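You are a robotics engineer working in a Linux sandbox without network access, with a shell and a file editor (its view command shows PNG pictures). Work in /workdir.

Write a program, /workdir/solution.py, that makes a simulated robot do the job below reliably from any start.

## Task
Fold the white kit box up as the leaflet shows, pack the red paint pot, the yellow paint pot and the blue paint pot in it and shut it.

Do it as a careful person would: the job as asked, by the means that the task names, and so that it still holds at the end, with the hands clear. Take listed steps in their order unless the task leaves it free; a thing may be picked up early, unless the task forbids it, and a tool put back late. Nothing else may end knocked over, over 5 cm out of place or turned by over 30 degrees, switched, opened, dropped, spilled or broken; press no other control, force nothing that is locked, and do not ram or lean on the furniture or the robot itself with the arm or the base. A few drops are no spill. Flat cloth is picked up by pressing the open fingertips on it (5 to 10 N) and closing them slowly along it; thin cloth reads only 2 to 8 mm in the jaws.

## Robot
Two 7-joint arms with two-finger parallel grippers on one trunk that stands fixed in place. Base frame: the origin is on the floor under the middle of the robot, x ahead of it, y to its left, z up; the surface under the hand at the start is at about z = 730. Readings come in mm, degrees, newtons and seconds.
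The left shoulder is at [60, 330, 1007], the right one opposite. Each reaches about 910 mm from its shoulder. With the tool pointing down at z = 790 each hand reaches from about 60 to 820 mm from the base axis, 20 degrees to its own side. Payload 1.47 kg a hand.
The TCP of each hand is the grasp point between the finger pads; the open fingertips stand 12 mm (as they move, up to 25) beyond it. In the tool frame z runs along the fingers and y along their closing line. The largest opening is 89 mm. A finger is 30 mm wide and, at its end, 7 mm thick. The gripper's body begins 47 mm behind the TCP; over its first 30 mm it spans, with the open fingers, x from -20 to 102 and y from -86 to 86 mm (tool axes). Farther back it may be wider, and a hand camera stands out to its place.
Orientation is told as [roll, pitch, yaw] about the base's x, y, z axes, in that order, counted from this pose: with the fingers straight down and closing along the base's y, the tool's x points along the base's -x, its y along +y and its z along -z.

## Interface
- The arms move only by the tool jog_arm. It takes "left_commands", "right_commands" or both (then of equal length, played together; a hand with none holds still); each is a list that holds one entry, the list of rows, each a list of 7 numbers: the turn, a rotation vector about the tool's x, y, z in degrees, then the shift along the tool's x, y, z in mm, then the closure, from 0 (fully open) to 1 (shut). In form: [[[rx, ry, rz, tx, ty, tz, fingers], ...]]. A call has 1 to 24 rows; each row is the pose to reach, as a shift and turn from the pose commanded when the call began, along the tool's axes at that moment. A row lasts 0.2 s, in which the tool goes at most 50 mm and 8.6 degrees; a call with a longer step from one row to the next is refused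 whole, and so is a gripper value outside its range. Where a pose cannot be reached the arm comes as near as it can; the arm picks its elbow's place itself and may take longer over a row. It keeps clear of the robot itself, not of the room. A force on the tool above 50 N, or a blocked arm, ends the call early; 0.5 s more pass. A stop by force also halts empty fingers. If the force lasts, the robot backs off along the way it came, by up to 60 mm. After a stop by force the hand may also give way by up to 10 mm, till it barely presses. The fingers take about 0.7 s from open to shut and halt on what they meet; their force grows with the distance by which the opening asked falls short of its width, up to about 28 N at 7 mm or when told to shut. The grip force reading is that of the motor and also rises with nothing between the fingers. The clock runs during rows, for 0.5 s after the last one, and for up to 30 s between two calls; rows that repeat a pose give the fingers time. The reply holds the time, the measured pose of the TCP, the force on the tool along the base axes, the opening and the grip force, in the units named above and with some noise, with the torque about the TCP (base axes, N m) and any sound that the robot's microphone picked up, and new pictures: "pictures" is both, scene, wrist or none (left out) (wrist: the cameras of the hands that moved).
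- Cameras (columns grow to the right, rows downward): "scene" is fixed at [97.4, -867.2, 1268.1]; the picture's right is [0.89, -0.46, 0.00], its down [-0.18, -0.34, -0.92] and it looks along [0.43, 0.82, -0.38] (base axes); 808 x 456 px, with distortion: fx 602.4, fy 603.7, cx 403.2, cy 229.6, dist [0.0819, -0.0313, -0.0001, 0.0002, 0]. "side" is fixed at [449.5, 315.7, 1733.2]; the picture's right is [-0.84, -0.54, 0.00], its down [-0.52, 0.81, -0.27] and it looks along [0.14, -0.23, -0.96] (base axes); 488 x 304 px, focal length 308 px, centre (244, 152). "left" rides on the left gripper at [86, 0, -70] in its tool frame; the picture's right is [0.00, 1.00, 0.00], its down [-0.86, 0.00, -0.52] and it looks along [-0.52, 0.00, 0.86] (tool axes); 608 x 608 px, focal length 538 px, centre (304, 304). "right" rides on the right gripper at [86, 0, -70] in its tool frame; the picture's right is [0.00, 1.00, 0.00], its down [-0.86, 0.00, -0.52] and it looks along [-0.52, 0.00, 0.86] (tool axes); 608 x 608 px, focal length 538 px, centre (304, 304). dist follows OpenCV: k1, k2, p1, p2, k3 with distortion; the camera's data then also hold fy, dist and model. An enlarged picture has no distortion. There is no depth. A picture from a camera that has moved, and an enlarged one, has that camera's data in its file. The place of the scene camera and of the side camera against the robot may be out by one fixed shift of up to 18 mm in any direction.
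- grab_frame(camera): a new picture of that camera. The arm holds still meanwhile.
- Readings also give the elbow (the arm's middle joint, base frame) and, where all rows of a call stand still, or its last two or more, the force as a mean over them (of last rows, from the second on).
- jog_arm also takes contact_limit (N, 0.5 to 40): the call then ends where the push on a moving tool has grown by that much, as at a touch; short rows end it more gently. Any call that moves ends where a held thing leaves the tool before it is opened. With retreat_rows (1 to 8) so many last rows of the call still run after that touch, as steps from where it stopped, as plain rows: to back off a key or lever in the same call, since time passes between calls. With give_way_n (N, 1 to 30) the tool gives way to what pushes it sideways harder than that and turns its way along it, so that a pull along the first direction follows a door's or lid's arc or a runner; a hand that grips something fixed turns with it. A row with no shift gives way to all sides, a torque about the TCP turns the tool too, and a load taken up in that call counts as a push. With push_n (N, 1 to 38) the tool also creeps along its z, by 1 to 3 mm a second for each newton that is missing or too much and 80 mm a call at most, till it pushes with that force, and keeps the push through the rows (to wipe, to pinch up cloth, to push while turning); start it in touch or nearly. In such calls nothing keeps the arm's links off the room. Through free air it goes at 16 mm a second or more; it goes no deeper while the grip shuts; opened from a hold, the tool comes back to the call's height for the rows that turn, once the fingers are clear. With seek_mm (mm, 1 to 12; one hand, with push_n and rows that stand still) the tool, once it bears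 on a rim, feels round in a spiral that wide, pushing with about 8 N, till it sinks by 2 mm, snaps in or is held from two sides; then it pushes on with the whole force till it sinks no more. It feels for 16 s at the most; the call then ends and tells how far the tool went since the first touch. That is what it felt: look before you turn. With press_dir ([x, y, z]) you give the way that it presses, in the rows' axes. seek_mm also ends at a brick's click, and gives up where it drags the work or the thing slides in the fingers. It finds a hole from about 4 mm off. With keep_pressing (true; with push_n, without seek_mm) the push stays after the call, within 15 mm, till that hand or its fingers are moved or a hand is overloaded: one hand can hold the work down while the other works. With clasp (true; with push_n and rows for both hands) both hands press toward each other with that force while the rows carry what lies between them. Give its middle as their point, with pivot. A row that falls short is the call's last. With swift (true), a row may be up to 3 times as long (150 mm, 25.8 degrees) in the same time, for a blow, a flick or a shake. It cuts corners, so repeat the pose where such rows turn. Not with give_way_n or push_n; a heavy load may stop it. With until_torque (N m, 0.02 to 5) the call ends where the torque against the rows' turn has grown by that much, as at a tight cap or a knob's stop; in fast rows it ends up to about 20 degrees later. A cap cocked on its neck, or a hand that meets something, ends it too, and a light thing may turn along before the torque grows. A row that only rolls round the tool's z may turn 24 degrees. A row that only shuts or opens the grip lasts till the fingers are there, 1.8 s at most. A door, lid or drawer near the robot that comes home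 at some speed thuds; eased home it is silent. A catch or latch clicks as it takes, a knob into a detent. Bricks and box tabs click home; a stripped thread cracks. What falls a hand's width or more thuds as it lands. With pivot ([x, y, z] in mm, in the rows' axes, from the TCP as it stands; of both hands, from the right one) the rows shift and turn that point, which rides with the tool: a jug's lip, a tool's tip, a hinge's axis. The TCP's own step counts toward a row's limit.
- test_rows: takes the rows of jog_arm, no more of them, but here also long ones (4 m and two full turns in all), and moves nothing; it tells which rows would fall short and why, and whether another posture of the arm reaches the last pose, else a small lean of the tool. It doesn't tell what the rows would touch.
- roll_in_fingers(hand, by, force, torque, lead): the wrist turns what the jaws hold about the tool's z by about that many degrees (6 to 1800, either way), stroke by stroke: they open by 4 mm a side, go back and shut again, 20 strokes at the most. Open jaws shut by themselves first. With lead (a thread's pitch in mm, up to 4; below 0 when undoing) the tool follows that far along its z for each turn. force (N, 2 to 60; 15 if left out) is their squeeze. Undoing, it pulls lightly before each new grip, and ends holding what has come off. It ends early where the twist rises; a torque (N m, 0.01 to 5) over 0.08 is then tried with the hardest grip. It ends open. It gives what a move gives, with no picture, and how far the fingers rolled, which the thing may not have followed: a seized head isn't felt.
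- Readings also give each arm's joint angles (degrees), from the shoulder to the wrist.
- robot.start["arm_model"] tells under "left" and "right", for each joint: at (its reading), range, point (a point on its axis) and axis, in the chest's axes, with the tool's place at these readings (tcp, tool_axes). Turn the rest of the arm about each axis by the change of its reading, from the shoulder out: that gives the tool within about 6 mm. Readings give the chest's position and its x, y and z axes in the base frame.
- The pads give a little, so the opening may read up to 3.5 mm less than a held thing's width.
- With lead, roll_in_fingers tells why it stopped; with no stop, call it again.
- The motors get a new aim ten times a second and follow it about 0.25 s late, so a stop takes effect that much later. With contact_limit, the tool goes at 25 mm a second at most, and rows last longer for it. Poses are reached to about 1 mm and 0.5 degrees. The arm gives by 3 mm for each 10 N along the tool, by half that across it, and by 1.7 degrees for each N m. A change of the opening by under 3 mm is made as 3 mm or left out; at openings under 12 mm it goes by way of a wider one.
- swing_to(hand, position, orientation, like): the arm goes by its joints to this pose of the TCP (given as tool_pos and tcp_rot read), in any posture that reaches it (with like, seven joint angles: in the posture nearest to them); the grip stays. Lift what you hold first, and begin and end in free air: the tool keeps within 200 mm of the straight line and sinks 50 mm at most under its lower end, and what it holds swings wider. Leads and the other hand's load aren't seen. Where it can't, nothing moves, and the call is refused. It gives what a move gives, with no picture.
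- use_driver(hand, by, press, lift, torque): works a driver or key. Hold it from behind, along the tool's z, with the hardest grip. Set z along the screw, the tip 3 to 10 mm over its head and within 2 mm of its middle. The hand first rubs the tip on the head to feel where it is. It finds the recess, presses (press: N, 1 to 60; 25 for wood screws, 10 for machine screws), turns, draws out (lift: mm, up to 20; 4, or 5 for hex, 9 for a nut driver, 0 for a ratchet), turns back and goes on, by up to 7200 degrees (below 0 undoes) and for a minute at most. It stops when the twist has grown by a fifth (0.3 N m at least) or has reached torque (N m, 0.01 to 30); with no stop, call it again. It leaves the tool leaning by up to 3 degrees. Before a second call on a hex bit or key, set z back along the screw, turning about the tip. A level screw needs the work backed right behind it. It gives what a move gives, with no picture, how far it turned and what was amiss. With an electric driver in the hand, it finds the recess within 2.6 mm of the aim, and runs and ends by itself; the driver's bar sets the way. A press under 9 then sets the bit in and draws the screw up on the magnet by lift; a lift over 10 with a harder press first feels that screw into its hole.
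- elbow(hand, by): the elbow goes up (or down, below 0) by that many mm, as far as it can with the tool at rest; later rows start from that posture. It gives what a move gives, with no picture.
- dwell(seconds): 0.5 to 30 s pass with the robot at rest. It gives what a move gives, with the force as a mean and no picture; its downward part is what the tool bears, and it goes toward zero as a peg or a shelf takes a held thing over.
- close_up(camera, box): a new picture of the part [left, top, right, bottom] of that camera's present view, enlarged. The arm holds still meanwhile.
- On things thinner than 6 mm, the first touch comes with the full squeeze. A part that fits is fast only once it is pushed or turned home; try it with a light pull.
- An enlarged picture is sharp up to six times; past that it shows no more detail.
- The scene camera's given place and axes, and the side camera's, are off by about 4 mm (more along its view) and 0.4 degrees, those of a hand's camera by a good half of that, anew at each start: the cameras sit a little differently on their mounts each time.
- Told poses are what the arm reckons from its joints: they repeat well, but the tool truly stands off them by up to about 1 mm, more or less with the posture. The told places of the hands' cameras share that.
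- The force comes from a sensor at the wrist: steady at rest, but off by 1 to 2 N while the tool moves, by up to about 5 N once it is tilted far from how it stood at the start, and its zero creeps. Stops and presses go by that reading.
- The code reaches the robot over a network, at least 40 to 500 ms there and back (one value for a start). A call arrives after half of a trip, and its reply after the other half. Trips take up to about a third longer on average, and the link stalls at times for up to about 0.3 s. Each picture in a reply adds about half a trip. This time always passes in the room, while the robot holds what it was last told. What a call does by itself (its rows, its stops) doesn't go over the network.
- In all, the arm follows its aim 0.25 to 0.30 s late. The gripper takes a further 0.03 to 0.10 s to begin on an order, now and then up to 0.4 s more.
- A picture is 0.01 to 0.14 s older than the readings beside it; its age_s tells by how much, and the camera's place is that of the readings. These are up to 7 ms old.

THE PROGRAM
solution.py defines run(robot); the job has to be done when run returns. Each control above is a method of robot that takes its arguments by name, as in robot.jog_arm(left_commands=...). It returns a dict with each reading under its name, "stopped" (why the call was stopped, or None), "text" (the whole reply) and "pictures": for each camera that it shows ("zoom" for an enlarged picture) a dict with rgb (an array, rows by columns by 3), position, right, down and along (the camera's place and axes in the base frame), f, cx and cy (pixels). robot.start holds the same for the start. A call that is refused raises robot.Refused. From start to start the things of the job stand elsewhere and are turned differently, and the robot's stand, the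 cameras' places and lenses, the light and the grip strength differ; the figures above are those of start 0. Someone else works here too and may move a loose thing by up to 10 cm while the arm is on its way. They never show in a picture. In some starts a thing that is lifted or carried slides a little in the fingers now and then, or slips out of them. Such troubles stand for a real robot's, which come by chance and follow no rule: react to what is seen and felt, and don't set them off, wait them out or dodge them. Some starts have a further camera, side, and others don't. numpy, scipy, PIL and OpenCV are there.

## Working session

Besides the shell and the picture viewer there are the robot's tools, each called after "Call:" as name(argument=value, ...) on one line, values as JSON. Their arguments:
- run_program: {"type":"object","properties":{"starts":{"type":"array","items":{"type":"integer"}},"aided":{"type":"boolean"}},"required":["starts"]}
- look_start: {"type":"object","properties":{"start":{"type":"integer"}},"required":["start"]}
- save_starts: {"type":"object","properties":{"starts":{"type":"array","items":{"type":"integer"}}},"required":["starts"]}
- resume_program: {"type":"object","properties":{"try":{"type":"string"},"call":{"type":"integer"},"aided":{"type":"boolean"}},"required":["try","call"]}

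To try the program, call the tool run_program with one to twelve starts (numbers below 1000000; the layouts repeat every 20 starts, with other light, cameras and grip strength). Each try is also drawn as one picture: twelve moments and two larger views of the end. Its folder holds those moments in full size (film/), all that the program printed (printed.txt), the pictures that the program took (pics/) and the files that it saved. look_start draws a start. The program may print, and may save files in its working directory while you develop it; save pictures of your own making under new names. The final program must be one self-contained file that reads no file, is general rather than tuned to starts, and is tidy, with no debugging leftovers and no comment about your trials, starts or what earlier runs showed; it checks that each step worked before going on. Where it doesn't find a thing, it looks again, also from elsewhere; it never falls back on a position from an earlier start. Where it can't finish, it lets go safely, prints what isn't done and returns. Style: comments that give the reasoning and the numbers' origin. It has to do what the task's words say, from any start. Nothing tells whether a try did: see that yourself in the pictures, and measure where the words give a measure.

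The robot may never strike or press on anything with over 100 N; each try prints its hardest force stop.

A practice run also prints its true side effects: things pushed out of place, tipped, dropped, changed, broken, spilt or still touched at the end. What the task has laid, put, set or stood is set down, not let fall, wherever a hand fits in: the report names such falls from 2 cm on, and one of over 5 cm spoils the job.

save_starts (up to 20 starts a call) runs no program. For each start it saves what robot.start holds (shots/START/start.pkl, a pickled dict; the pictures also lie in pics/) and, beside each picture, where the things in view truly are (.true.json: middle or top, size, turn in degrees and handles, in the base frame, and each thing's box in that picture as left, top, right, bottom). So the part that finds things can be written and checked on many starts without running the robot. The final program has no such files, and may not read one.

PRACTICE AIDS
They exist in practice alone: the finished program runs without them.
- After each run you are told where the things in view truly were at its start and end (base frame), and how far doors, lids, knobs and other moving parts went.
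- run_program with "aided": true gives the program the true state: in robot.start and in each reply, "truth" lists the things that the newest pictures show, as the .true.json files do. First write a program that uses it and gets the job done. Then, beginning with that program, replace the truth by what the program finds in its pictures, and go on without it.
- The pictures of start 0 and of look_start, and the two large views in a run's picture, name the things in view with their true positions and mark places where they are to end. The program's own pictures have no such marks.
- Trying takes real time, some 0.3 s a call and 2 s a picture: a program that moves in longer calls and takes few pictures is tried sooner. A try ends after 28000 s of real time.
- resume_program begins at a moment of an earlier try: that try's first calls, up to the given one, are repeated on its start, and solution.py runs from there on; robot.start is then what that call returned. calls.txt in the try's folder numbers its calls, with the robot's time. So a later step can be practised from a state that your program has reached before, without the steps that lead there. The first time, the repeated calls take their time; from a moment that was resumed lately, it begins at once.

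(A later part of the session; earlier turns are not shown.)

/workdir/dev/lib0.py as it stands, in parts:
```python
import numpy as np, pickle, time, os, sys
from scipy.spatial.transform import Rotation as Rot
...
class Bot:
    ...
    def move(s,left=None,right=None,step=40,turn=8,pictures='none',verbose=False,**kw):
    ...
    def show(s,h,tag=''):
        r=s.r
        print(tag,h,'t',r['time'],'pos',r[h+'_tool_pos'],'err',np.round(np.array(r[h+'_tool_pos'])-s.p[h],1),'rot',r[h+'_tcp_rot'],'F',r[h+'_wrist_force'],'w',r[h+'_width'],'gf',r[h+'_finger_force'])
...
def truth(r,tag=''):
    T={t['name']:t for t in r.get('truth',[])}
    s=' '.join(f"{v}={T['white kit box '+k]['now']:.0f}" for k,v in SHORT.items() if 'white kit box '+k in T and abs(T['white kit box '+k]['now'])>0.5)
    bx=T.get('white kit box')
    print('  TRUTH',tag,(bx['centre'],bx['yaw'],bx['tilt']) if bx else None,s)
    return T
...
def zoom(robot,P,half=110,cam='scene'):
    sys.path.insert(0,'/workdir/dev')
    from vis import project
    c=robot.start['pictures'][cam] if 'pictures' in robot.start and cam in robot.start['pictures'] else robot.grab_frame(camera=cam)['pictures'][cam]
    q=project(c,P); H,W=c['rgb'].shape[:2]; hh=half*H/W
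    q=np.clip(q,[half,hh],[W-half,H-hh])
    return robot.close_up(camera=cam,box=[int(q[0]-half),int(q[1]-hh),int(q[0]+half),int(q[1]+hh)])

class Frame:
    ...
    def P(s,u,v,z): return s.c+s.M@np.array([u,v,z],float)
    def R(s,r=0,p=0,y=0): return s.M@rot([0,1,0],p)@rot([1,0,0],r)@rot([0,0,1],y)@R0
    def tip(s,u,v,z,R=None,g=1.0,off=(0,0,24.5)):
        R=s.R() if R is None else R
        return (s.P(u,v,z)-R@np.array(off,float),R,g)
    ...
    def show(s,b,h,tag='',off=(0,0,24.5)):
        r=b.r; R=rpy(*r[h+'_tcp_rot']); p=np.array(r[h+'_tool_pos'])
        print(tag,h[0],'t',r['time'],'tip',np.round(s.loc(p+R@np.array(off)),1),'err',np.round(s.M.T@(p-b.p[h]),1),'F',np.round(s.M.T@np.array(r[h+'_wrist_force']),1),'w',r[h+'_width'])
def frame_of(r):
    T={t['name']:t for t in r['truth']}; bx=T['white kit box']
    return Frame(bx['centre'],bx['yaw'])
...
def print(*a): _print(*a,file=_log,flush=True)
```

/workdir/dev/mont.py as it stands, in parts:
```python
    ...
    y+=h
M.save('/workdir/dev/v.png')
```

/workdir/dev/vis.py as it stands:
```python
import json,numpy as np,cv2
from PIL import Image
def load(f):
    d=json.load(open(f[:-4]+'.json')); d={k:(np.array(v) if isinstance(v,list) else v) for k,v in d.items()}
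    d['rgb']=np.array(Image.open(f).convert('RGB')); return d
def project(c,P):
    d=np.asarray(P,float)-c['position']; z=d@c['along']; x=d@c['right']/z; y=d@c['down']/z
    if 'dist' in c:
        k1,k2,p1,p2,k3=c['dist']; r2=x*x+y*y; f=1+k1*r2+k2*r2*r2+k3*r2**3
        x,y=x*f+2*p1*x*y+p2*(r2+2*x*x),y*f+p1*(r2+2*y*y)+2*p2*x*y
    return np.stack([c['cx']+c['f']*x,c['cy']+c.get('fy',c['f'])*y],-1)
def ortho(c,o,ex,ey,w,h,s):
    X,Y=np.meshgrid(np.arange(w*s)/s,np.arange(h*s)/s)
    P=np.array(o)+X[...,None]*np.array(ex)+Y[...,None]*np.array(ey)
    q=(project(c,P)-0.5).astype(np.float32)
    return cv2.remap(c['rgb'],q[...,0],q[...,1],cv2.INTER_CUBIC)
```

```bash
cd /workdir; sed -i "s/^import numpy as np, pickle, time, os, sys/import numpy as np, pickle, time, os, sys\nnp.set_printoptions(suppress=True,precision=2)/" dev/lib0.py
cat >> dev/lib0.py <<'EOF'
def press(b,h,N,dz=None,null=True):
    # position-controlled press with the sideways force taken out
    f0=np.array(b.r[h+'_wrist_force'])
    for k in range(12):
        f=np.array(b.r[h+'_wrist_force'])-f0
        if f[2]>N*0.85 and np.hypot(f[0],f[1])<1.5: break
        d=np.array([f[0]*0.25,f[1]*0.25,-min(5,(N-f[2])*0.3)])
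        b.move(**{h:[(b.p[h]+d,)]*3},step=3)
    print('press',k,f)
EOF
cat > dev/e.py <<'EOF'
def run(robot):
    b=Bot(robot); F=frame_of(robot.start)
    oh=(0,0,12)
    b.move(left=[F.tip(0,60,100,None,0,oh),F.tip(0,60,6,None,0,oh)])
    press(b,'left',10)
    b.move(left=[(b.p['left']+F.M@[-50,0,0],)],step=5); F.show(b,'left',off=oh)
    b.move(left=[(b.p['left']+[0,0,80],)])
    r=robot.grab_frame(camera='scene'); truth(r); F=frame_of(r)
    RH=F.R(r=35,p=15)
    RL=F.R(p=-4,y=90)
    s=-np.sign((F.M.T@RL[:,1])[0]); ol=(0,s*44.4,12)
    L=lambda u,z,R=RL:F.tip(u,0,z,R,0,ol)
    b.move(left=[([300,330,1000],RL)],right=[F.tip(50,-100,200,RH)])
    b.move(right=[F.tip(50,0,100,RH),F.tip(50,0,11,RH)]); F.show(b,'right')
    press(b,'right',25)
    # finger as a ramp from below
    RT=F.R(p=-50,y=90)
    b.move(left=[F.tip(-170,100,150,RT,0,ol),L(-165,60,RT),L(-165,-12,RT),L(-140,-12,RT)],step=20); F.show(b,'left',off=ol)
    truth(zoom(robot,F.P(-100,0,30)))
    r=42
    pos=lambda t:(-96.5-r*np.cos(t)-1.5*np.sin(t),1.4+r*np.sin(t)-1.5*np.cos(t))
    for th in (-4,0,3,6,10,15,20,30,45,60,75,90,105,120,135,150):
        t=np.radians(th); R=F.R(p=-50+min(46,max(0,th-15)*0.7),y=90)
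        b.move(left=[L(*pos(t),R)]*3,step=4)
        F.show(b,'left',th,off=ol)
        if th in (10,20,45,90,120,150):
            truth(zoom(robot,F.P(-100,0,30)))
            back=[L(*pos(np.radians(a)),R) for a in np.linspace(th,-10 if th<50 else 20,6)]
            b.move(left=back,step=10)
            truth(zoom(robot,F.P(-100,0,30)),'released')
            if th<150: b.move(left=back[::-1],step=10); F.show(b,'left',th,off=ol)
    robot.dwell(seconds=20)
    truth(zoom(robot,F.P(-100,0,30)),'20s')
    F.show(b,'right')
EOF
cat dev/lib0.py dev/e.py > solution.py
```

```text
(no output)
```

Call:
run_program(starts=[13], aided=true)

```text
start 13: the program ran to its end; ended at 108 s after 63 calls; force stops 0; side effects: kit box is still touched; picture: runs/010_start13/film.png
truly, at the start (base frame, mm): white kit box middle [438.0, 122.0, 731.0], turned -11.0 degrees; red paint pot middle [655.0, -100.0, 744.0], turned -19.0 degrees; white kit box inside top [438.0, 124.0, 733.0], turned -11.0 degrees; yellow paint pot middle [509.0, -224.0, 744.0], turned 86.0 degrees; blue paint pot middle [657.0, -233.0, 744.0], turned 76.0 degrees; white kit box back wall middle [459.0, 233.0, 731.0], turned to -0.0 degrees (shut 90.0, open 0.0); white kit box left side middle [317.0, 145.0, 731.0], turned to -0.0 degrees (shut 90.0, open 0.0); white kit box right side middle [559.0, 99.0, 731.0], turned to 0.0 degrees (shut 90.0, open 0.0); white kit box front wall middle [416.0, 11.0, 731.0], turned to -0.0 degrees (shut 90.0, open 0.0); white kit box left back ear middle [338.0, 256.0, 731.0], turned to 0.0 degrees (shut 90.0, open 0.0); white kit box right back ear middle [580.0, 209.0, 731.0], turned to 0.0 degrees (shut 90.0, open 0.0); white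 kit box wall top middle [410.0, -19.0, 731.0], turned to -0.0 degrees (shut 90.0, open 0.0); white kit box left front ear middle [296.0, 35.0, 731.0], turned to -0.0 degrees (shut 90.0, open 0.0); white kit box right front ear middle [537.0, -12.0, 731.0], turned to -0.0 degrees (shut 90.0, open 0.0); white kit box lid middle [480.0, 339.0, 731.0], turned to 0.0 degrees (shut 90.0, open 0.0); white kit box inner wall middle [405.0, -47.0, 731.0], turned to -0.0 degrees (shut 90.0, open 0.0)
truly, at the end (base frame, mm): white kit box middle [402.0, 129.0, 731.0], turned -11.0 degrees; red paint pot middle [655.0, -100.0, 744.0], turned -19.0 degrees; white kit box inside top [403.0, 130.0, 733.0], turned -11.0 degrees; yellow paint pot middle [509.0, -224.0, 744.0], turned 86.0 degrees; blue paint pot middle [657.0, -233.0, 744.0], turned 76.0 degrees; white kit box right side middle [523.0, 105.0, 732.0], turned to 0.2 degrees (shut 90.0, open 0.0); white kit box front wall middle [380.0, 17.0, 732.0], turned to 0.0 degrees (shut 90.0, open 0.0); white kit box right front ear middle [501.0, -6.0, 732.0], turned to -0.0 degrees (shut 90.0, open 0.0); white kit box back wall middle [424.0, 240.0, 731.0], turned to 0.1 degrees (shut 90.0, open 0.0); white kit box wall top middle [375.0, -12.0, 732.0], turned to -0.0 degrees (shut 90.0, open 0.0); white kit box right back ear middle [545.0, 215.0, 732.0], turned to 0.1 degrees (shut 90.0, open 0.0); white kit box inner wall middle [369.0, -41.0, 732.0], turned to -0.0 degrees (shut 90.0, open 0.0); white kit box left side middle [281.0, 152.0, 732.0], turned to 0.0 degrees (shut 90.0, open 0.0); white kit box left front ear middle [260.0, 42.0, 732.0], turned to -0.0 degrees (shut 90.0, open 0.0); white kit box left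 back ear middle [303.0, 263.0, 732.0], turned to 0.1 degrees (shut 90.0, open 0.0); white kit box left lid wing middle [335.0, 371.0, 732.0], turned to 0.0 degrees (shut 90.0, open 0.0)
truly, parts that move: white kit box back wall turns from 90 (shut) to 0 (open) degrees: -0 at the start, -0 to 0.1 on the way, 0.1 at the end; white kit box left side turns from 90 (shut) to 0 (open) degrees: -0 at the start, -0 to -0 on the way, 0 at the end; white kit box right side turns from 90 (shut) to 0 (open) degrees: 0 at the start, 0 to 0.2 on the way, 0.2 at the end; white kit box front wall turns from 90 (shut) to 0 (open) degrees: -0 at the start, -0 to -0 on the way, 0 at the end; white kit box left back ear turns from 90 (shut) to 0 (open) degrees: 0 at the start, 0 to 0.1 on the way, 0.1 at the end; white kit box right back ear turns from 90 (shut) to 0 (open) degrees: 0 at the start, 0 to 0.1 on the way, 0.1 at the end; white kit box wall top turns from 90 (shut) to 0 (open) degrees: -0 at the start, -0 to -0 on the way, -0 at the end; white kit box left front ear turns from 90 (shut) to 0 (open) degrees: -0 at the start, -0 to -0 on the way, -0 at the end
```

```bash
cd /workdir; cat $(ls -d runs/* | tail -1)/log.txt | cut -c1-150
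```

```text
press 6 [-0.6 -0.2  9.3]
 l t 13.0 tip [-47.3  59.9   2.9] err [ 5.2 -0.4  4.2] F [3.2 0.6 7.4] w 89.6
  TRUTH  ([401.0, 128.0, 731.0], -11.0, 0) 
 r t 19.6 tip [49.8  0.1 10.7] err [-0.2  0.1 -0.3] F [ 0.4 -0.3  0.1] w 0.0
press 8 [-0.8  0.  23.3]
  NOTE left hand out of reach, approached as far as the arm can: row 4 (row 4: joint 4 at its end (1 is at the shoulder); short by 9.0 mm and 4.0 degr
 l t 32.2 tip [-177.1  132.9  190.8] err [-24.6 132.8 194.2] F [0.4 0.3 0. ] w 88.7
  TRUTH  ([402.0, 129.0, 731.0], -11.0, 0) 
-4 l t 34.2 tip [-173.   132.7  199.1] err [-22.1 132.6 193.4] F [0.4 0.1 0.2] w 88.7
0 l t 35.5 tip [-172.   132.3  201.9] err [-20.8 132.2 193.3] F [ 0.4 -0.1 -0.1] w 88.7
3 l t 36.8 tip [-171.7  132.8  204. ] err [-20.5 132.7 193.2] F [ 0.6 -0.1  0. ] w 88.7
6 l t 38.1 tip [-170.8  132.5  206.4] err [-19.7 132.4 193.4] F [ 0.4 -0.2  0.1] w 88.7
10 l t 39.4 tip [-169.5  132.4  208.6] err [-18.7 132.3 192.7] F [0.9 0.1 0.1] w 88.7
  TRUTH  ([402.0, 129.0, 731.0], -11.0, 0) 
  TRUTH released ([402.0, 129.0, 731.0], -11.0, 0) 
10 l t 43.7 tip [-169.5  133.   208.7] err [-18.7 132.9 192.8] F [0.7 0.  0. ] w 88.7
15 l t 45.0 tip [-168.1  133.1  212. ] err [-18.  133.  192.5] F [ 0.5 -0.1 -0.2] w 88.7
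20 l t 46.5 tip [-165.   132.7  215. ] err [-16.4 132.6 191.2] F [ 0.4  0.1 -0.2] w 88.7
  TRUTH  ([402.0, 129.0, 731.0], -11.0, 0) 
  TRUTH released ([402.0, 129.0, 731.0], -11.0, 0) 
20 l t 50.8 tip [-165.5  132.6  215. ] err [-16.9 132.6 191.2] F [0.7 0.  0.1] w 88.7
30 l t 52.5 tip [-160.6  133.1  220.2] err [-16.2 133.1 188.4] F [0.4 0.1 0.2] w 88.7
45 l t 54.4 tip [-151.3  132.8  226. ] err [-15.5 132.8 183.6] F [-0.1  0.4  0.1] w 88.7
  TRUTH  ([402.0, 129.0, 731.0], -11.0, 0) 
  TRUTH released ([402.0, 129.0, 731.0], -11.0, 0) 
45 l t 58.7 tip [-151.6  132.3  226.7] err [-15.6 132.3 183.8] F [ 0.2  0.  -0.1] w 88.7
60 l t 60.6 tip [-141.4  132.5  230.6] err [-16.4 132.5 179.6] F [-0.1  0.2  0.2] w 88.7
75 l t 62.5 tip [-130.1  132.5  231.5] err [-17.7 132.5 175.1] F [-0.7  0.1 -0.1] w 88.7
90 l t 64.4 tip [-119.9  132.4  229.8] err [-19.4 132.5 171.6] F [-0.3  0.6  0.2] w 88.7
  TRUTH  ([402.0, 129.0, 731.0], -11.0, 0) 
  TRUTH released ([402.0, 129.0, 731.0], -11.0, 0) 
90 l t 70.7 tip [-119.8  132.8  229.5] err [-19.2 132.8 171. ] F [-0.6  0.4  0.1] w 88.7
105 l t 72.4 tip [-109.9  132.4  225.3] err [-20.3 132.4 167.9] F [-0.5  0.3  0.1] w 88.7
120 l t 74.1 tip [-101.2  132.6  217.8] err [-21.9 132.6 164.2] F [-0.4  0.1  0.1] w 88.7
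  TRUTH  ([402.0, 129.0, 731.0], -11.0, 0) 
  TRUTH released ([402.0, 129.0, 731.0], -11.0, 0) 
120 l t 80.4 tip [-101.3  132.8  217.7] err [-21.9 132.9 164. ] F [-0.4  0.2  0. ] w 88.7
135 l t 82.1 tip [-94.6 132.6 209.2] err [-24.2 132.6 162. ] F [-0.4  0.2 -0.2] w 88.7
150 l t 83.8 tip [-91.3 132.5 199.2] err [-27.9 132.5 160.4] F [-0.4  0.2  0. ] w 88.7
  TRUTH  ([402.0, 129.0, 731.0], -11.0, 0) 
  TRUTH released ([402.0, 129.0, 731.0], -11.0, 0) 
  TRUTH 20s ([402.0, 129.0, 731.0], -11.0, 0) 
 r t 86.9 tip [50.3  1.1  6.7] err [ 3.1  4.8 15.1] F [-0.3 -0.9 23.8] w 0.0
```

```bash
cd /workdir; sed -n 8,26p runs/010_start13/calls.txt | cut -c1-100 | tr '\n' ';'
cat > dev/e.py <<'EOF'
def run(robot):
    b=Bot(robot); F=Frame([401.5,128.5],-11)
    RL=F.R(p=-8,y=90)
    s=-np.sign((F.M.T@RL[:,1])[0]); ol=(0,s*44.4,12)
    L=lambda u,z,R=RL:F.tip(u,0,z,R,0,ol)
    b.move(left=[F.tip(-160,100,150,RL,0,ol),L(-160,60),L(-160,-10)]); F.show(b,'left',off=ol)
    for u in (-152,-150,-148,-146,-145,-144,-143,-142,-141,-140):
        b.move(left=[L(u,-10)]*3,step=2); F.show(b,'left',u,off=ol)
        if np.linalg.norm(b.r['left_wrist_force'])>9: break
    u0=u
    for th in (4,8,12,16,20,25,30,40,50,60):
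        t=np.radians(th); r=53
        b.move(left=[L(u0+53-r*np.cos(t),-10+r*np.sin(t))]*3,step=2)
        F.show(b,'left',th,off=ol)
        if th in (12,20,30,60): truth(zoom(robot,F.P(-100,0,30)))
    r=42
    pos=lambda t:(-96.5-r*np.cos(t)-1.5*np.sin(t),1.4+r*np.sin(t)-1.5*np.cos(t))
    for th in (60,75,90,105,120,135,150,165):
        t=np.radians(th); R=RL
        b.move(left=[L(*pos(t),R)]*3,step=4)
        F.show(b,'left',th,off=ol)
        if th in (60,90,120,150,165):
            truth(zoom(robot,F.P(-100,0,30)))
            back=[L(*pos(np.radians(a)),R) for a in np.linspace(th,15,7)]
            b.move(left=back,step=10)
            truth(zoom(robot,F.P(-100,0,30)),'released')
            if th<165: b.move(left=back[::-1],step=10); F.show(b,'left',th,off=ol)
    robot.dwell(seconds=20)
    truth(zoom(robot,F.P(-100,0,30)),'20s')
    F.show(b,'right')
EOF
cat dev/lib0.py dev/e.py > solution.py
```

```text
8 13.0 s jog_arm;9 14.1 s jog_arm;10 14.2 s grab_frame;11 17.4 s jog_arm;12 19.6 s jog_arm;13 21.1 s jog_arm;14 22.6 s jog_arm;15 24.1 s jog_arm;16 25.4 s jog_arm;17 26.7 s jog_arm;18 28.0 s jog_arm;19 29.3 s jog_arm;20 30.6 s jog_arm;21 32.2 s jog_arm;22 32.4 s close_up;23 34.2 s jog_arm;24 35.5 s jog_arm;25 36.8 s jog_arm;26 38.1 s jog_arm;
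```

Call:
resume_program(try="010_start13", call=20, aided=true)

```text
start 13: the program ran to its end; ended at 128 s after 67 calls; force stops 0; side effects: kit box is still touched; picture: runs/011_start13/film.png
truly, at the start (base frame, mm): white kit box middle [438.0, 122.0, 731.0], turned -11.0 degrees; red paint pot middle [655.0, -100.0, 744.0], turned -19.0 degrees; white kit box inside top [438.0, 124.0, 733.0], turned -11.0 degrees; yellow paint pot middle [509.0, -224.0, 744.0], turned 86.0 degrees; blue paint pot middle [657.0, -233.0, 744.0], turned 76.0 degrees; white kit box back wall middle [459.0, 233.0, 731.0], turned to -0.0 degrees (shut 90.0, open 0.0); white kit box left side middle [317.0, 145.0, 731.0], turned to -0.0 degrees (shut 90.0, open 0.0); white kit box right side middle [559.0, 99.0, 731.0], turned to 0.0 degrees (shut 90.0, open 0.0); white kit box front wall middle [416.0, 11.0, 731.0], turned to -0.0 degrees (shut 90.0, open 0.0); white kit box left back ear middle [338.0, 256.0, 731.0], turned to 0.0 degrees (shut 90.0, open 0.0); white kit box right back ear middle [580.0, 209.0, 731.0], turned to 0.0 degrees (shut 90.0, open 0.0); white kit box wall top middle [410.0, -19.0, 731.0], turned to -0.0 degrees (shut 90.0, open 0.0); white kit box left front ear middle [296.0, 35.0, 731.0], turned to -0.0 degrees (shut 90.0, open 0.0); white kit box right front ear middle [537.0, -12.0, 731.0], turned to -0.0 degrees (shut 90.0, open 0.0); white kit box lid middle [480.0, 339.0, 731.0], turned to 0.0 degrees (shut 90.0, open 0.0); white kit box inner wall middle [405.0, -47.0, 731.0], turned to -0.0 degrees (shut 90.0, open 0.0)
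truly, at the end (base frame, mm): white kit box middle [404.0, 129.0, 731.0], turned -11.0 degrees; red paint pot middle [655.0, -100.0, 744.0], turned -19.0 degrees; white kit box inside top [405.0, 130.0, 733.0], turned -11.0 degrees; yellow paint pot middle [509.0, -224.0, 744.0], turned 86.0 degrees; blue paint pot middle [657.0, -233.0, 744.0], turned 76.0 degrees; white kit box left side middle [307.0, 148.0, 758.0], turned to 85.1 degrees (shut 90.0, open 0.0); white kit box right side middle [525.0, 104.0, 732.0], turned to 0.2 degrees (shut 90.0, open 0.0); white kit box left front ear middle [276.0, 41.0, 757.0], turned to -18.8 degrees (shut 90.0, open 0.0); white kit box left back ear middle [320.0, 259.0, 757.0], turned to -18.7 degrees (shut 90.0, open 0.0); white kit box front wall middle [382.0, 17.0, 732.0], turned to 0.0 degrees (shut 90.0, open 0.0); white kit box right front ear middle [502.0, -6.0, 732.0], turned to -0.0 degrees (shut 90.0, open 0.0); white kit box back wall middle [427.0, 240.0, 731.0], turned to 0.1 degrees (shut 90.0, open 0.0); white kit box wall top middle [376.0, -12.0, 732.0], turned to -0.0 degrees (shut 90.0, open 0.0); white kit box right back ear middle [547.0, 214.0, 732.0], turned to 0.2 degrees (shut 90.0, open 0.0); white kit box inner wall middle [370.0, -41.0, 732.0], turned to -0.0 degrees (shut 90.0, open 0.0); white kit box left lid wing middle [339.0, 371.0, 732.0], turned to 0.0 degrees (shut 90.0, open 0.0)
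truly, parts that move: white kit box back wall turns from 90 (shut) to 0 (open) degrees: -0 at the start, -0 to 0.1 on the way, 0.1 at the end; white kit box left side turns from 90 (shut) to 0 (open) degrees: -0 at the start, -0.1 to 150.6 on the way, 85.1 at the end; white kit box right side turns from 90 (shut) to 0 (open) degrees: 0 at the start, 0 to 0.2 on the way, 0.2 at the end; white kit box front wall turns from 90 (shut) to 0 (open) degrees: -0 at the start, -0 to -0 on the way, 0 at the end; white kit box left back ear turns from 90 (shut) to 0 (open) degrees: 0 at the start, -42.2 to 0.1 on the way, -18.7 at the end; white kit box right back ear turns from 90 (shut) to 0 (open) degrees: 0 at the start, 0 to 0.2 on the way, 0.2 at the end; white kit box wall top turns from 90 (shut) to 0 (open) degrees: -0 at the start, -0 to -0 on the way, -0 at the end; white kit box left front ear turns from 90 (shut) to 0 (open) degrees: -0 at the start, -42.2 to -0 on the way, -18.8 at the end
```

```bash
cd /workdir; ls runs | tail -1; cat $(ls -d runs/* | tail -1)/log.txt | cut -c1-150
```

```text
011_start13
 l t 33.9 tip [-159.3    0.2   -9.4] err [0.6 0.2 0.6] F [-0.6  0.4  1.8] w 88.7
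-152 l t 35.8 tip [-151.4    0.5   -9.7] err [0.6 0.6 0.3] F [-0.7  0.4  1.9] w 89.3
-150 l t 37.1 tip [-149.5    0.7  -10.1] err [ 0.5  0.8 -0.1] F [-0.7  0.7  1.6] w 89.3
-148 l t 38.4 tip [-147.4    0.7  -10. ] err [0.5 0.7 0. ] F [-0.9 -0.6  1.6] w 89.3
-146 l t 39.7 tip [-146.8    0.8   -9.9] err [-0.8  0.8  0.1] F [-2.7  0.3  3.2] w 89.6
-145 l t 41.0 tip [-146.6    0.8   -9.8] err [-1.6  0.8  0.1] F [-5.1 -0.3  1.8] w 89.6
-144 l t 42.3 tip [-146.5    0.9   -9.8] err [-2.5  0.8  0.1] F [-5.3 -0.2  2. ] w 89.6
-143 l t 43.6 tip [-146.3    0.9   -9.7] err [-3.3  0.9  0.1] F [-7.4 -0.3  2.7] w 89.6
-142 l t 44.9 tip [-146.1    1.2  -10. ] err [-4.   1.1 -0.2] F [-9.2 -1.6  3.3] w 89.6
4 l t 46.4 tip [-146.     1.4   -8.2] err [-4.   1.3 -2.2] F [-7.   0.7 -0.5] w 88.7
8 l t 47.9 tip [-145.7    1.7   -4.9] err [-4.1  1.6 -2.5] F [-6.8 -0.1 -1.6] w 88.7
12 l t 49.4 tip [-145.2    2.6   -1.4] err [-4.2  2.4 -2.7] F [-7.6 -0.4 -1.6] w 89.3
  TRUTH  ([403.0, 129.0, 731.0], -12.0, 0) LS=9
16 l t 51.5 tip [-144.5    2.2    2.2] err [-4.4  2.  -2.7] F [-6.8  0.8 -2.5] w 88.7
20 l t 53.0 tip [-143.4    2.3    5.1] err [-4.4  2.1 -3.3] F [-8.2  0.4 -2.4] w 89.3
  TRUTH  ([404.0, 129.0, 731.0], -12.0, 0) LS=17
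25 l t 55.2 tip [-142.     2.2    9.7] err [-4.8  2.  -3.1] F [-7.9  0.3 -1.8] w 89.3
30 l t 56.9 tip [-139.8    2.4   14.6] err [-4.7  2.3 -2.3] F [-8.2 -0.2 -0.7] w 89.3
  TRUTH  ([404.0, 129.0, 731.0], -12.0, 0) LS=28
40 l t 59.5 tip [-134.7    2.3   22.5] err [-4.9  2.  -2.1] F [-10.    1.3   2.2] w 89.3
50 l t 61.5 tip [-127.6    2.1   30.3] err [-4.3  1.9 -0.9] F [-8.7  0.9  3.8] w 89.3
60 l t 63.6 tip [-117.7    1.    35.2] err [-2.1  1.  -1. ] F [-5.6  0.7  2.3] w 89.3
  TRUTH  ([404.0, 129.0, 731.0], -12.0, 0) LS=62
60 l t 65.4 tip [-118.5    1.3   36.1] err [ 0.3  1.3 -0.9] F [-2.6 -0.1 -1.9] w 88.7
  TRUTH  ([404.0, 129.0, 731.0], -12.0, 0) LS=62
  TRUTH released ([404.0, 129.0, 731.0], -12.0, 0) LS=32
60 l t 70.6 tip [-119.     0.8   36.5] err [-0.2  0.7 -0.5] F [-2.6  1.4 -1.7] w 88.7
75 l t 72.3 tip [-109.     0.8   41. ] err [-0.2  0.8 -0.6] F [-3.6  0.2  0.1] w 88.7
90 l t 74.0 tip [-98.6   0.6  43.4] err [-0.5  0.6 -0.2] F [-4.1 -0.4 -0.5] w 88.7
  TRUTH  ([404.0, 129.0, 731.0], -12.0, 0) LS=85
  TRUTH released ([404.0, 129.0, 731.0], -12.0, 0) LS=44
90 l t 79.2 tip [-98.4   0.7  43.4] err [-0.3  0.6 -0.2] F [-3.7 -0.6  0.4] w 88.7
105 l t 80.9 tip [-87.8   0.4  42.5] err [-0.6  0.4 -0. ] F [-3.6 -1.7  1.2] w 88.7
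120 l t 82.6 tip [-76.8   0.2  39.5] err [0.1 0.2 0.7] F [-3.   0.2  2.4] w 88.7
  TRUTH  ([404.0, 129.0, 731.0], -12.0, 0) LS=115
  TRUTH released ([404.0, 129.0, 731.0], -12.0, 0) LS=60
120 l t 90.2 tip [-76.9   0.8  38.8] err [0.  0.8 0. ] F [-3.1 -0.4  1.1] w 88.7
135 l t 91.9 tip [-67.3   0.6  33.3] err [0.7 0.8 1. ] F [-1.7  0.9  2.3] w 88.7
150 l t 93.6 tip [-61.8   0.4  27.4] err [-0.7  0.4  3.1] F [-5.1  1.1  8.7] w 89.3
  TRUTH  ([404.0, 129.0, 731.0], -12.0, 0) LS=142 LBE=-16 LFE=-16
  TRUTH released ([404.0, 129.0, 731.0], -12.0, 0) LS=78 LBE=-2 LFE=-2
150 l t 101.2 tip [-62.7   0.5  27.3] err [-1.5  0.5  2.8] F [-6.3 -0.   9.6] w 89.3
165 l t 102.9 tip [-59.4   0.1  22. ] err [-3.   0.1  8.1] F [-16.7   4.2  24.2] w 89.3
  TRUTH  ([404.0, 129.0, 731.0], -11.0, 0) LS=151 LBE=-42 LFE=-42
  TRUTH released ([404.0, 129.0, 731.0], -11.0, 0) LS=85 LBE=-19 LFE=-19
  TRUTH 20s ([404.0, 129.0, 731.0], -11.0, 0) LS=85 LBE=-19 LFE=-19
 r t 106.6 tip [51.9  0.7  6.7] err [ 2.   0.3 -0.1] F [ 1.6  0.6 22.6] w 0.0
```

```bash
cd /workdir
python3 - <<'EOF'
import sys; sys.path.insert(0,'/workdir/dev')
from vis import *
import glob
tiles=[]
for i in range(20):
    c=load(f'/workdir/shots/{i}/pics/000_side.png')
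    s=0.3
    im=ortho(c,[1100,800,730],[0,-1,0],[-1,0,0],1300,1050,s).copy()
    for x in range(100,1100,100):
        y=int((1100-x)*s); cv2.line(im,(0,y),(390,y),(255,255,0),1) if x in(300,700) else cv2.line(im,(0,y),(8,y),(255,255,0),1)
    cv2.line(im,(240,0),(240,315),(255,255,0),1)
    cv2.putText(im,str(i),(10,20),0,0.6,(255,0,0),2)
    tiles.append(im)
M=np.vstack([np.hstack(tiles[i:i+5]) for i in range(0,20,5)])
Image.fromarray(M).save('/workdir/dev/v.png')
EOF
```

```text
(no output)
```

View /workdir/dev/v.png

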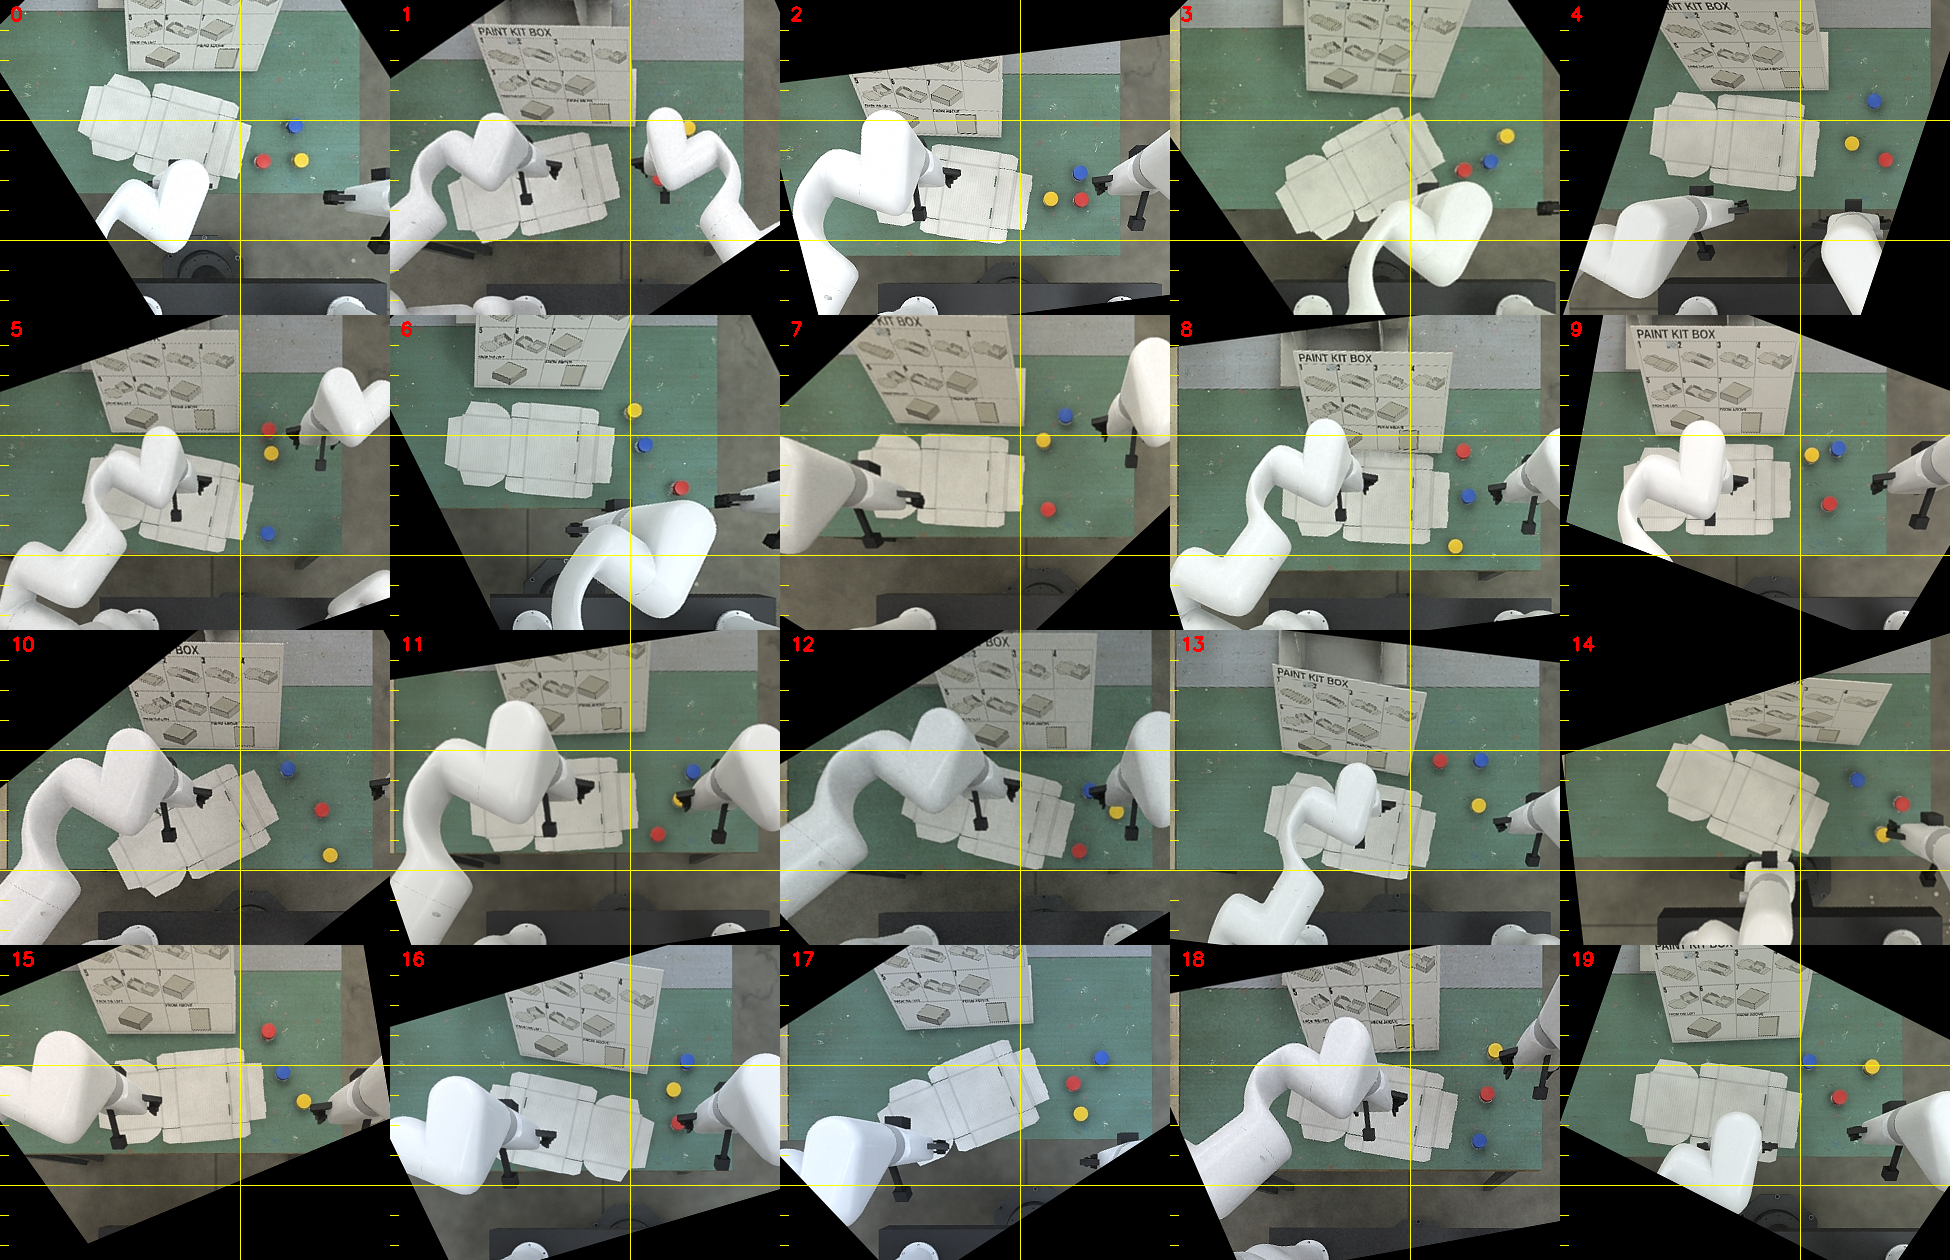

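```bash
cd /workdir
cat > dev/core.py <<'EOF'
import numpy as np
from scipy.spatial.transform import Rotation

TABLE = 730.0
CARD = 2.7
UP = np.array([0.0, 0.0, 1.0])
DOWN_POSE = np.diag([-1.0, 1.0, -1.0])
SHOULDER = {"left": np.array([60.0, 330.0, 1007.0]), "right": np.array([60.0, -330.0, 1007.0])}
OTHER = {"left": "right", "right": "left"}
OPENING = 88.9
HALF_WIDE = 15.3
HALF_THICK = 6.0


class Trouble(Exception):
    """A step has not worked."""


def turn(axis, degrees):
    axis = np.asarray(axis, float)
    return Rotation.from_rotvec(axis / np.linalg.norm(axis) * np.radians(degrees)).as_matrix()


def reach_of_tips(width):
    # parallelogram links 55 mm long: 24.5 shut, 12 open
    return 24.7 - 55.0 + np.sqrt(55.0 ** 2 - (width / 2 - 9.3) ** 2) + 0.6


class Hand:
    def __init__(self, bot, name):
        self.bot, self.name = bot, name
        self.sync()
        self.width = float(np.clip(self.read("width"), 0, OPENING))
        self.unpress = None

    def read(self, what):
        return np.array(self.bot.reply[self.name + "_" + what], float)

    def measured(self):
        return self.read("tool_pos"), Rotation.from_euler("xyz", self.read("tcp_rot"), degrees=True).as_matrix() @ DOWN_POSE

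    def sync(self):
        self.pos, self.axes = self.measured()

    def tip(self):
        pos, axes = self.measured()
        return pos + axes[:, 2] * reach_of_tips(self.width)

    def force(self):
        return self.read("wrist_force")

    def spread(self, way, step, turn_step=8.0):
        poses, pos, axes, width = [], self.pos, self.axes, self.width
        for tip, to_axes, to_width in way:
            to_pos = tip - to_axes[:, 2] * reach_of_tips(to_width)
            vector = Rotation.from_matrix(axes.T @ to_axes).as_rotvec()
            count = max(1, int(np.ceil(max(np.linalg.norm(to_pos - pos) / step, np.degrees(np.linalg.norm(vector)) / turn_step))))
            for share in np.arange(1, count + 1) / count:
                poses.append((pos + (to_pos - pos) * share, axes @ Rotation.from_rotvec(vector * share).as_matrix(), width + (to_width - width) * share))
            pos, axes, width = to_pos, to_axes, to_width
        return poses

    def rows(self, poses):
        return [[[*np.degrees(Rotation.from_matrix(self.axes.T @ axes).as_rotvec()).tolist(),
                  *(self.axes.T @ (pos - self.pos)).tolist(), float(np.clip(1 - width / OPENING, 0, 1))]
                 for pos, axes, width in poses]]

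    def go(self, way, step=30.0, settle=0, **options):
        poses = self.spread(way, step)
        poses += poses[-1:] * settle
        for first in range(0, len(poses), 24):
            part = poses[first:first + 24]
            reply = self.bot.call("jog_arm", **{self.name + "_commands": self.rows(part)}, pictures="none", **options)
            self.pos, self.axes, self.width = part[-1]
            if reply["stopped"]:
                self.sync()
                if "contact_limit" in options:
                    return True
                raise Trouble(reply["stopped"])
            if "out of reach" in reply["text"]:
                self.sync()
                raise Trouble([l for l in reply["text"].split("\n") if "out of reach" in l][0])
        return False

    def aim(self):
        return self.pos + self.axes[:, 2] * reach_of_tips(self.width)

    def shift(self, by, step=30.0, **options):
        return self.go([(self.aim() + by, self.axes, self.width)], step, **options)

    def press(self, newtons):
        """From just above the card."""
        free = self.force()
        if not self.shift(-16 * UP, 2.5, contact_limit=4):
            raise Trouble("nothing to press on")
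        self.unpress = self.aim()
        out = self.pos - SHOULDER[self.name]
        soft = np.cross(out, np.cross(UP, out))
        soft /= np.linalg.norm(soft)
        give = 0.3 * np.outer(soft, soft) + 0.2 * np.eye(3)
        for _ in range(7):
            missing = newtons * UP - (self.force() - free)
            log("   press", np.round(self.force() - free, 1))
            if abs(missing[2]) < 0.12 * newtons and np.hypot(*missing[:2]) < 2.0:
                break
            self.shift(-give @ missing, 4.0, settle=2)

    def release(self, lift=70.0):
        self.go([(self.unpress, self.axes, self.width), (self.unpress + 8 * UP, self.axes, self.width)], 5.0)
        self.unpress = None
        self.shift(lift * UP)
        self.sync()


class Bot:
    def __init__(self, robot):
        self.robot, self.reply = robot, robot.start
        self.hands = {name: Hand(self, name) for name in SHOULDER}

    def call(self, what, **arguments):
        self.reply = getattr(self.robot, what)(**arguments)
        note(self.reply)
        return self.reply


class Place:
    """Frame on the table; with side=-1 mirrored."""
    def __init__(self, bot, centre, yaw, side=1):
        self.origin = np.array([centre[0], centre[1], TABLE])
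        self.side = side
        self.axes = turn(UP, yaw) @ np.diag([1.0, side, 1.0])
        self.worker = bot.hands["left" if side > 0 else "right"]
        self.holder = bot.hands[OTHER[self.worker.name]]

    def point(self, u, v, z):
        return self.origin + self.axes @ np.array([u, v, z], float)

    def local(self, point):
        return self.axes.T @ (point - self.origin)

    def tool(self, yaw=0.0, lean_v=0.0, lean_u=0.0):
        return self.axes @ turn([0, 1, 0], lean_u) @ turn([1, 0, 0], -lean_v) @ turn(UP, yaw) @ DOWN_POSE @ np.diag([1.0, self.side, 1.0])


def hold(place, u, v, newtons, yaw=-90.0, lean=35.0):
    hand, axes = place.holder, place.tool(yaw, -lean)
    corner = HALF_WIDE if abs(yaw) % 180 == 90 else HALF_THICK
    low = CARD + corner * np.sin(np.radians(lean))
    hand.go([(place.point(u, v - 20, 100), axes, 0.0)])
    hand.go([(place.point(u, v, 60), axes, 0.0), (place.point(u, v, low + 6), axes, 0.0)], 20)
    hand.press(newtons)


def prise(hand, hinge, out, length, axes, to=55.0):
    def at(a, z):
        return hinge + out * (a + HALF_WIDE) + UP * z, axes, 0.0
    hand.go([at(length + 6, 90)])
    hand.go([at(length + 6, 5)], 20, settle=1)
    hand.sync()
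    free = hand.force()
    hand.go([at(length + 6, -5)], 2.0, contact_limit=3)
    floor = hand.tip()[2] - TABLE
    log("   floor", floor)
    if not hand.go([at(length - 8, floor)], 2.0, contact_limit=6):
        raise Trouble("no edge")
    edge = (hand.tip() - hinge) @ out - HALF_WIDE
    log("   edge", edge - length, hand.tip()[2] - TABLE, hand.force() - free)
    give = 0.0
    for _ in range(4):
        missing = PRELOAD - (hand.force() - free) @ out
        if missing < 2.0:
            break
        give += 0.4 * missing
        hand.go([at(edge - give, floor)], 2.0, settle=2)
        log("   preload", give, hand.force() - free, hand.tip()[2] - TABLE)
    arc = [at(edge - length + (length - give) * np.cos(t), floor + (length - give) * np.sin(t)) for t in np.radians(np.linspace(0, to, 12)[1:])]
    hand.go(arc, settle=1)
    log("   top", hand.force() - free, (hand.tip() - hinge) @ out - HALF_WIDE, hand.tip()[2] - TABLE)
    hand.go([at(length * 0.9, length * 0.75), at(length + 8, length * 0.75)], 8)
    return edge - length


def fold_over(hand, hinge, out, length, axes, angle, radius):
    def at(a, z):
        return hinge + out * (a + HALF_WIDE) + UP * z, axes, 0.0
    half = CARD / 2
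    def on(t):
        t = np.radians(t)
        if t < np.pi / 2:
            return at(length * np.cos(t) + half * np.sin(t), max(5.0, half + length * np.sin(t) - (length - radius)))
        return at(radius * np.cos(t) + half * np.sin(t), half + radius * np.sin(t) - half * np.cos(t))
    free = hand.force()
    hand.go([at(length + 8, 5)], 15)
    hand.go([on(t) for t in np.arange(15, 91, 7.5)], settle=1)
    log("   upright", hand.force() - free)
    hand.go([on(t) for t in np.linspace(90, angle, 10)[1:]], settle=2)
    log("   folded", hand.force() - free, (hand.tip() - hinge) @ out - HALF_WIDE, hand.tip()[2] - TABLE)
    hand.go([on(t) for t in np.linspace(angle, 60, 10)[1:]] + [at(length * 0.6, 90)], 20)


def fold_ear(place, sign, angle):
    hand, axes = place.worker, place.tool(0)
    hinge = np.array([98.5, 83.2])
    def on(t, radius=43.0):
        t = np.radians(t)
        along, normal = np.array([-np.sin(t), np.cos(t)]), np.array([np.cos(t), np.sin(t)])
        corner = np.array([HALF_WIDE * np.clip(3 * normal[0], -1, 1), HALF_THICK * np.clip(3 * normal[1], -1, 1)])
        a, b = hinge + along * radius + normal * CARD / 2 + corner
        return place.point(sign * a, b, 10), axes, 0.0
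    first = place.point(sign * 140, 126, 10)
    hand.go([(first + 80 * UP, axes, 0.0), (first, axes, 0.0)], 20)
    free = hand.force()
    hand.go([on(t) for t in np.linspace(0, angle, 20)], 8, settle=2)
    log("   ear", hand.force() - free, place.local(hand.tip()))
    back = [on(t) for t in np.linspace(angle, 75, 10)[1:]]
    hand.go(back + [(back[-1][0] + 80 * UP, axes, 0.0)], 20)

PRELOAD = 13.0
EOF
cat > dev/dbg.py <<'EOF'
import sys, numpy as np
np.set_printoptions(suppress=True,precision=1)
sys.path.insert(0,'/workdir/dev')
_log=open('log.txt','w')
def log(*a): print(*[round(float(x),1) if isinstance(x,float) else x for x in a],file=_log,flush=True)
_calls=[0]
def note(r):
    _calls[0]+=1
    for l in r['text'].split('\n'):
        k=l.split(':')[0]
        if not (k in ('time','chest position','chest axes') or k.startswith(('left_','right_')) or 'joints allow' in k or 'as much as was asked' in l or 'of its own' in l): log('  NOTE',l[:200])
SHORT={'left side':'LS','right side':'RS','left back ear':'LBE','left front ear':'LFE','right back ear':'RBE','right front ear':'RFE','back wall':'BW','front wall':'FW','wall top':'WT','inner wall':'IW','lid':'LID','left lid wing':'LW','right lid wing':'RW','lid flap':'LF'}
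def truth(r,tag=''):
    T={t['name']:t for t in r.get('truth',[])}
    s=' '.join(f"{v}={T['white kit box '+k]['now']:.0f}" for k,v in SHORT.items() if 'white kit box '+k in T and abs(T['white kit box '+k]['now'])>0.5)
    bx=T.get('white kit box')
    log('TRUTH',tag,'call',_calls[0],(bx['centre'],bx['yaw'],bx['tilt']) if bx else None,s)
    return T
_cams={}
def zoom(bot,P,tag='',half=130,cam='scene'):
    from vis import project
    if cam not in _cams:
        pics=bot.robot.start.get('pictures') or {}
        _cams[cam]=pics[cam] if cam in pics else bot.robot.grab_frame(camera=cam)['pictures'][cam]
        if cam not in pics: _calls[0]+=1
    c=_cams[cam]
    q=project(c,P); H,W=c['rgb'].shape[:2]; hh=half*H/W
    q=np.clip(q,[half,hh],[W-half,H-hh]); _calls[0]+=1
    return truth(bot.robot.close_up(camera=cam,box=[int(q[0]-half),int(q[1]-hh),int(q[0]+half),int(q[1]+hh)]),tag)
def true_pose(T):
    b=T['white kit box']; c=np.array(b['centre'][:2],float); yaw=b['yaw']
    a,l=T.get('white kit box front wall'),T.get('white kit box lid')
    if a and l and abs(T.get('white kit box back wall',{'now':0})['now'])<1:
        d=np.array(l['pivot'])-np.array(a['pivot']); yaw=np.degrees(np.arctan2(-d[0],d[1]))
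    return c,yaw
EOF
cat > dev/e.py <<'EOF'
def run(robot):
    bot=Bot(robot)
    c,yaw=true_pose(truth(robot.start))
    try:
        P=Place(bot,c,yaw)
        for sign in (1,-1):
            P.worker.go([(P.point(sign*150,120,130),P.tool(0),0.0)])
            hold(P,-sign*35,-45,32)
            hinge,out=P.point(sign*96.5,45,0),sign*P.axes[:,0]
            off=prise(P.worker,hinge,out,53,P.tool(0))
            zoom(bot,P.point(0,0,30),'prised')
            fold_over(P.worker,hinge+off*out,out,53,P.tool(0),140,42)
            c,yaw=true_pose(zoom(bot,P.point(0,0,30),'folded'))
            P.holder.release()
            P=Place(bot,c,yaw)
        for side in (1,-1):
            P=Place(bot,c,yaw,side)
            P.worker.go([(P.point(0,200,130),P.tool(0),0.0)])
            hold(P,0,-115,15)
            for sign in (1,-1):
                fold_ear(P,sign,168)
                c,yaw=true_pose(zoom(bot,P.point(0,0,30),'ear'))
            P.holder.release()
    except Trouble as e:
        log('TROUBLE',e)
EOF
cat dev/dbg.py dev/core.py dev/e.py > solution.py
cat > dev/last.sh <<'EOF'
#!/bin/bash
d=$(ls -d /workdir/runs/* | tail -1); echo $d; cat $d/log.txt | cut -c1-${1:-170}; tail -5 $d/printed.txt; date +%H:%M
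EOF
chmod +x dev/last.sh; python3 -c "
exec(open('/workdir/dev/core.py').read())
print([round(reach_of_tips(w),1) for w in (0,20,46,88.9)])"
```

```text
[np.float64(24.5), np.float64(25.3), np.float64(23.6), np.float64(12.6)]
```

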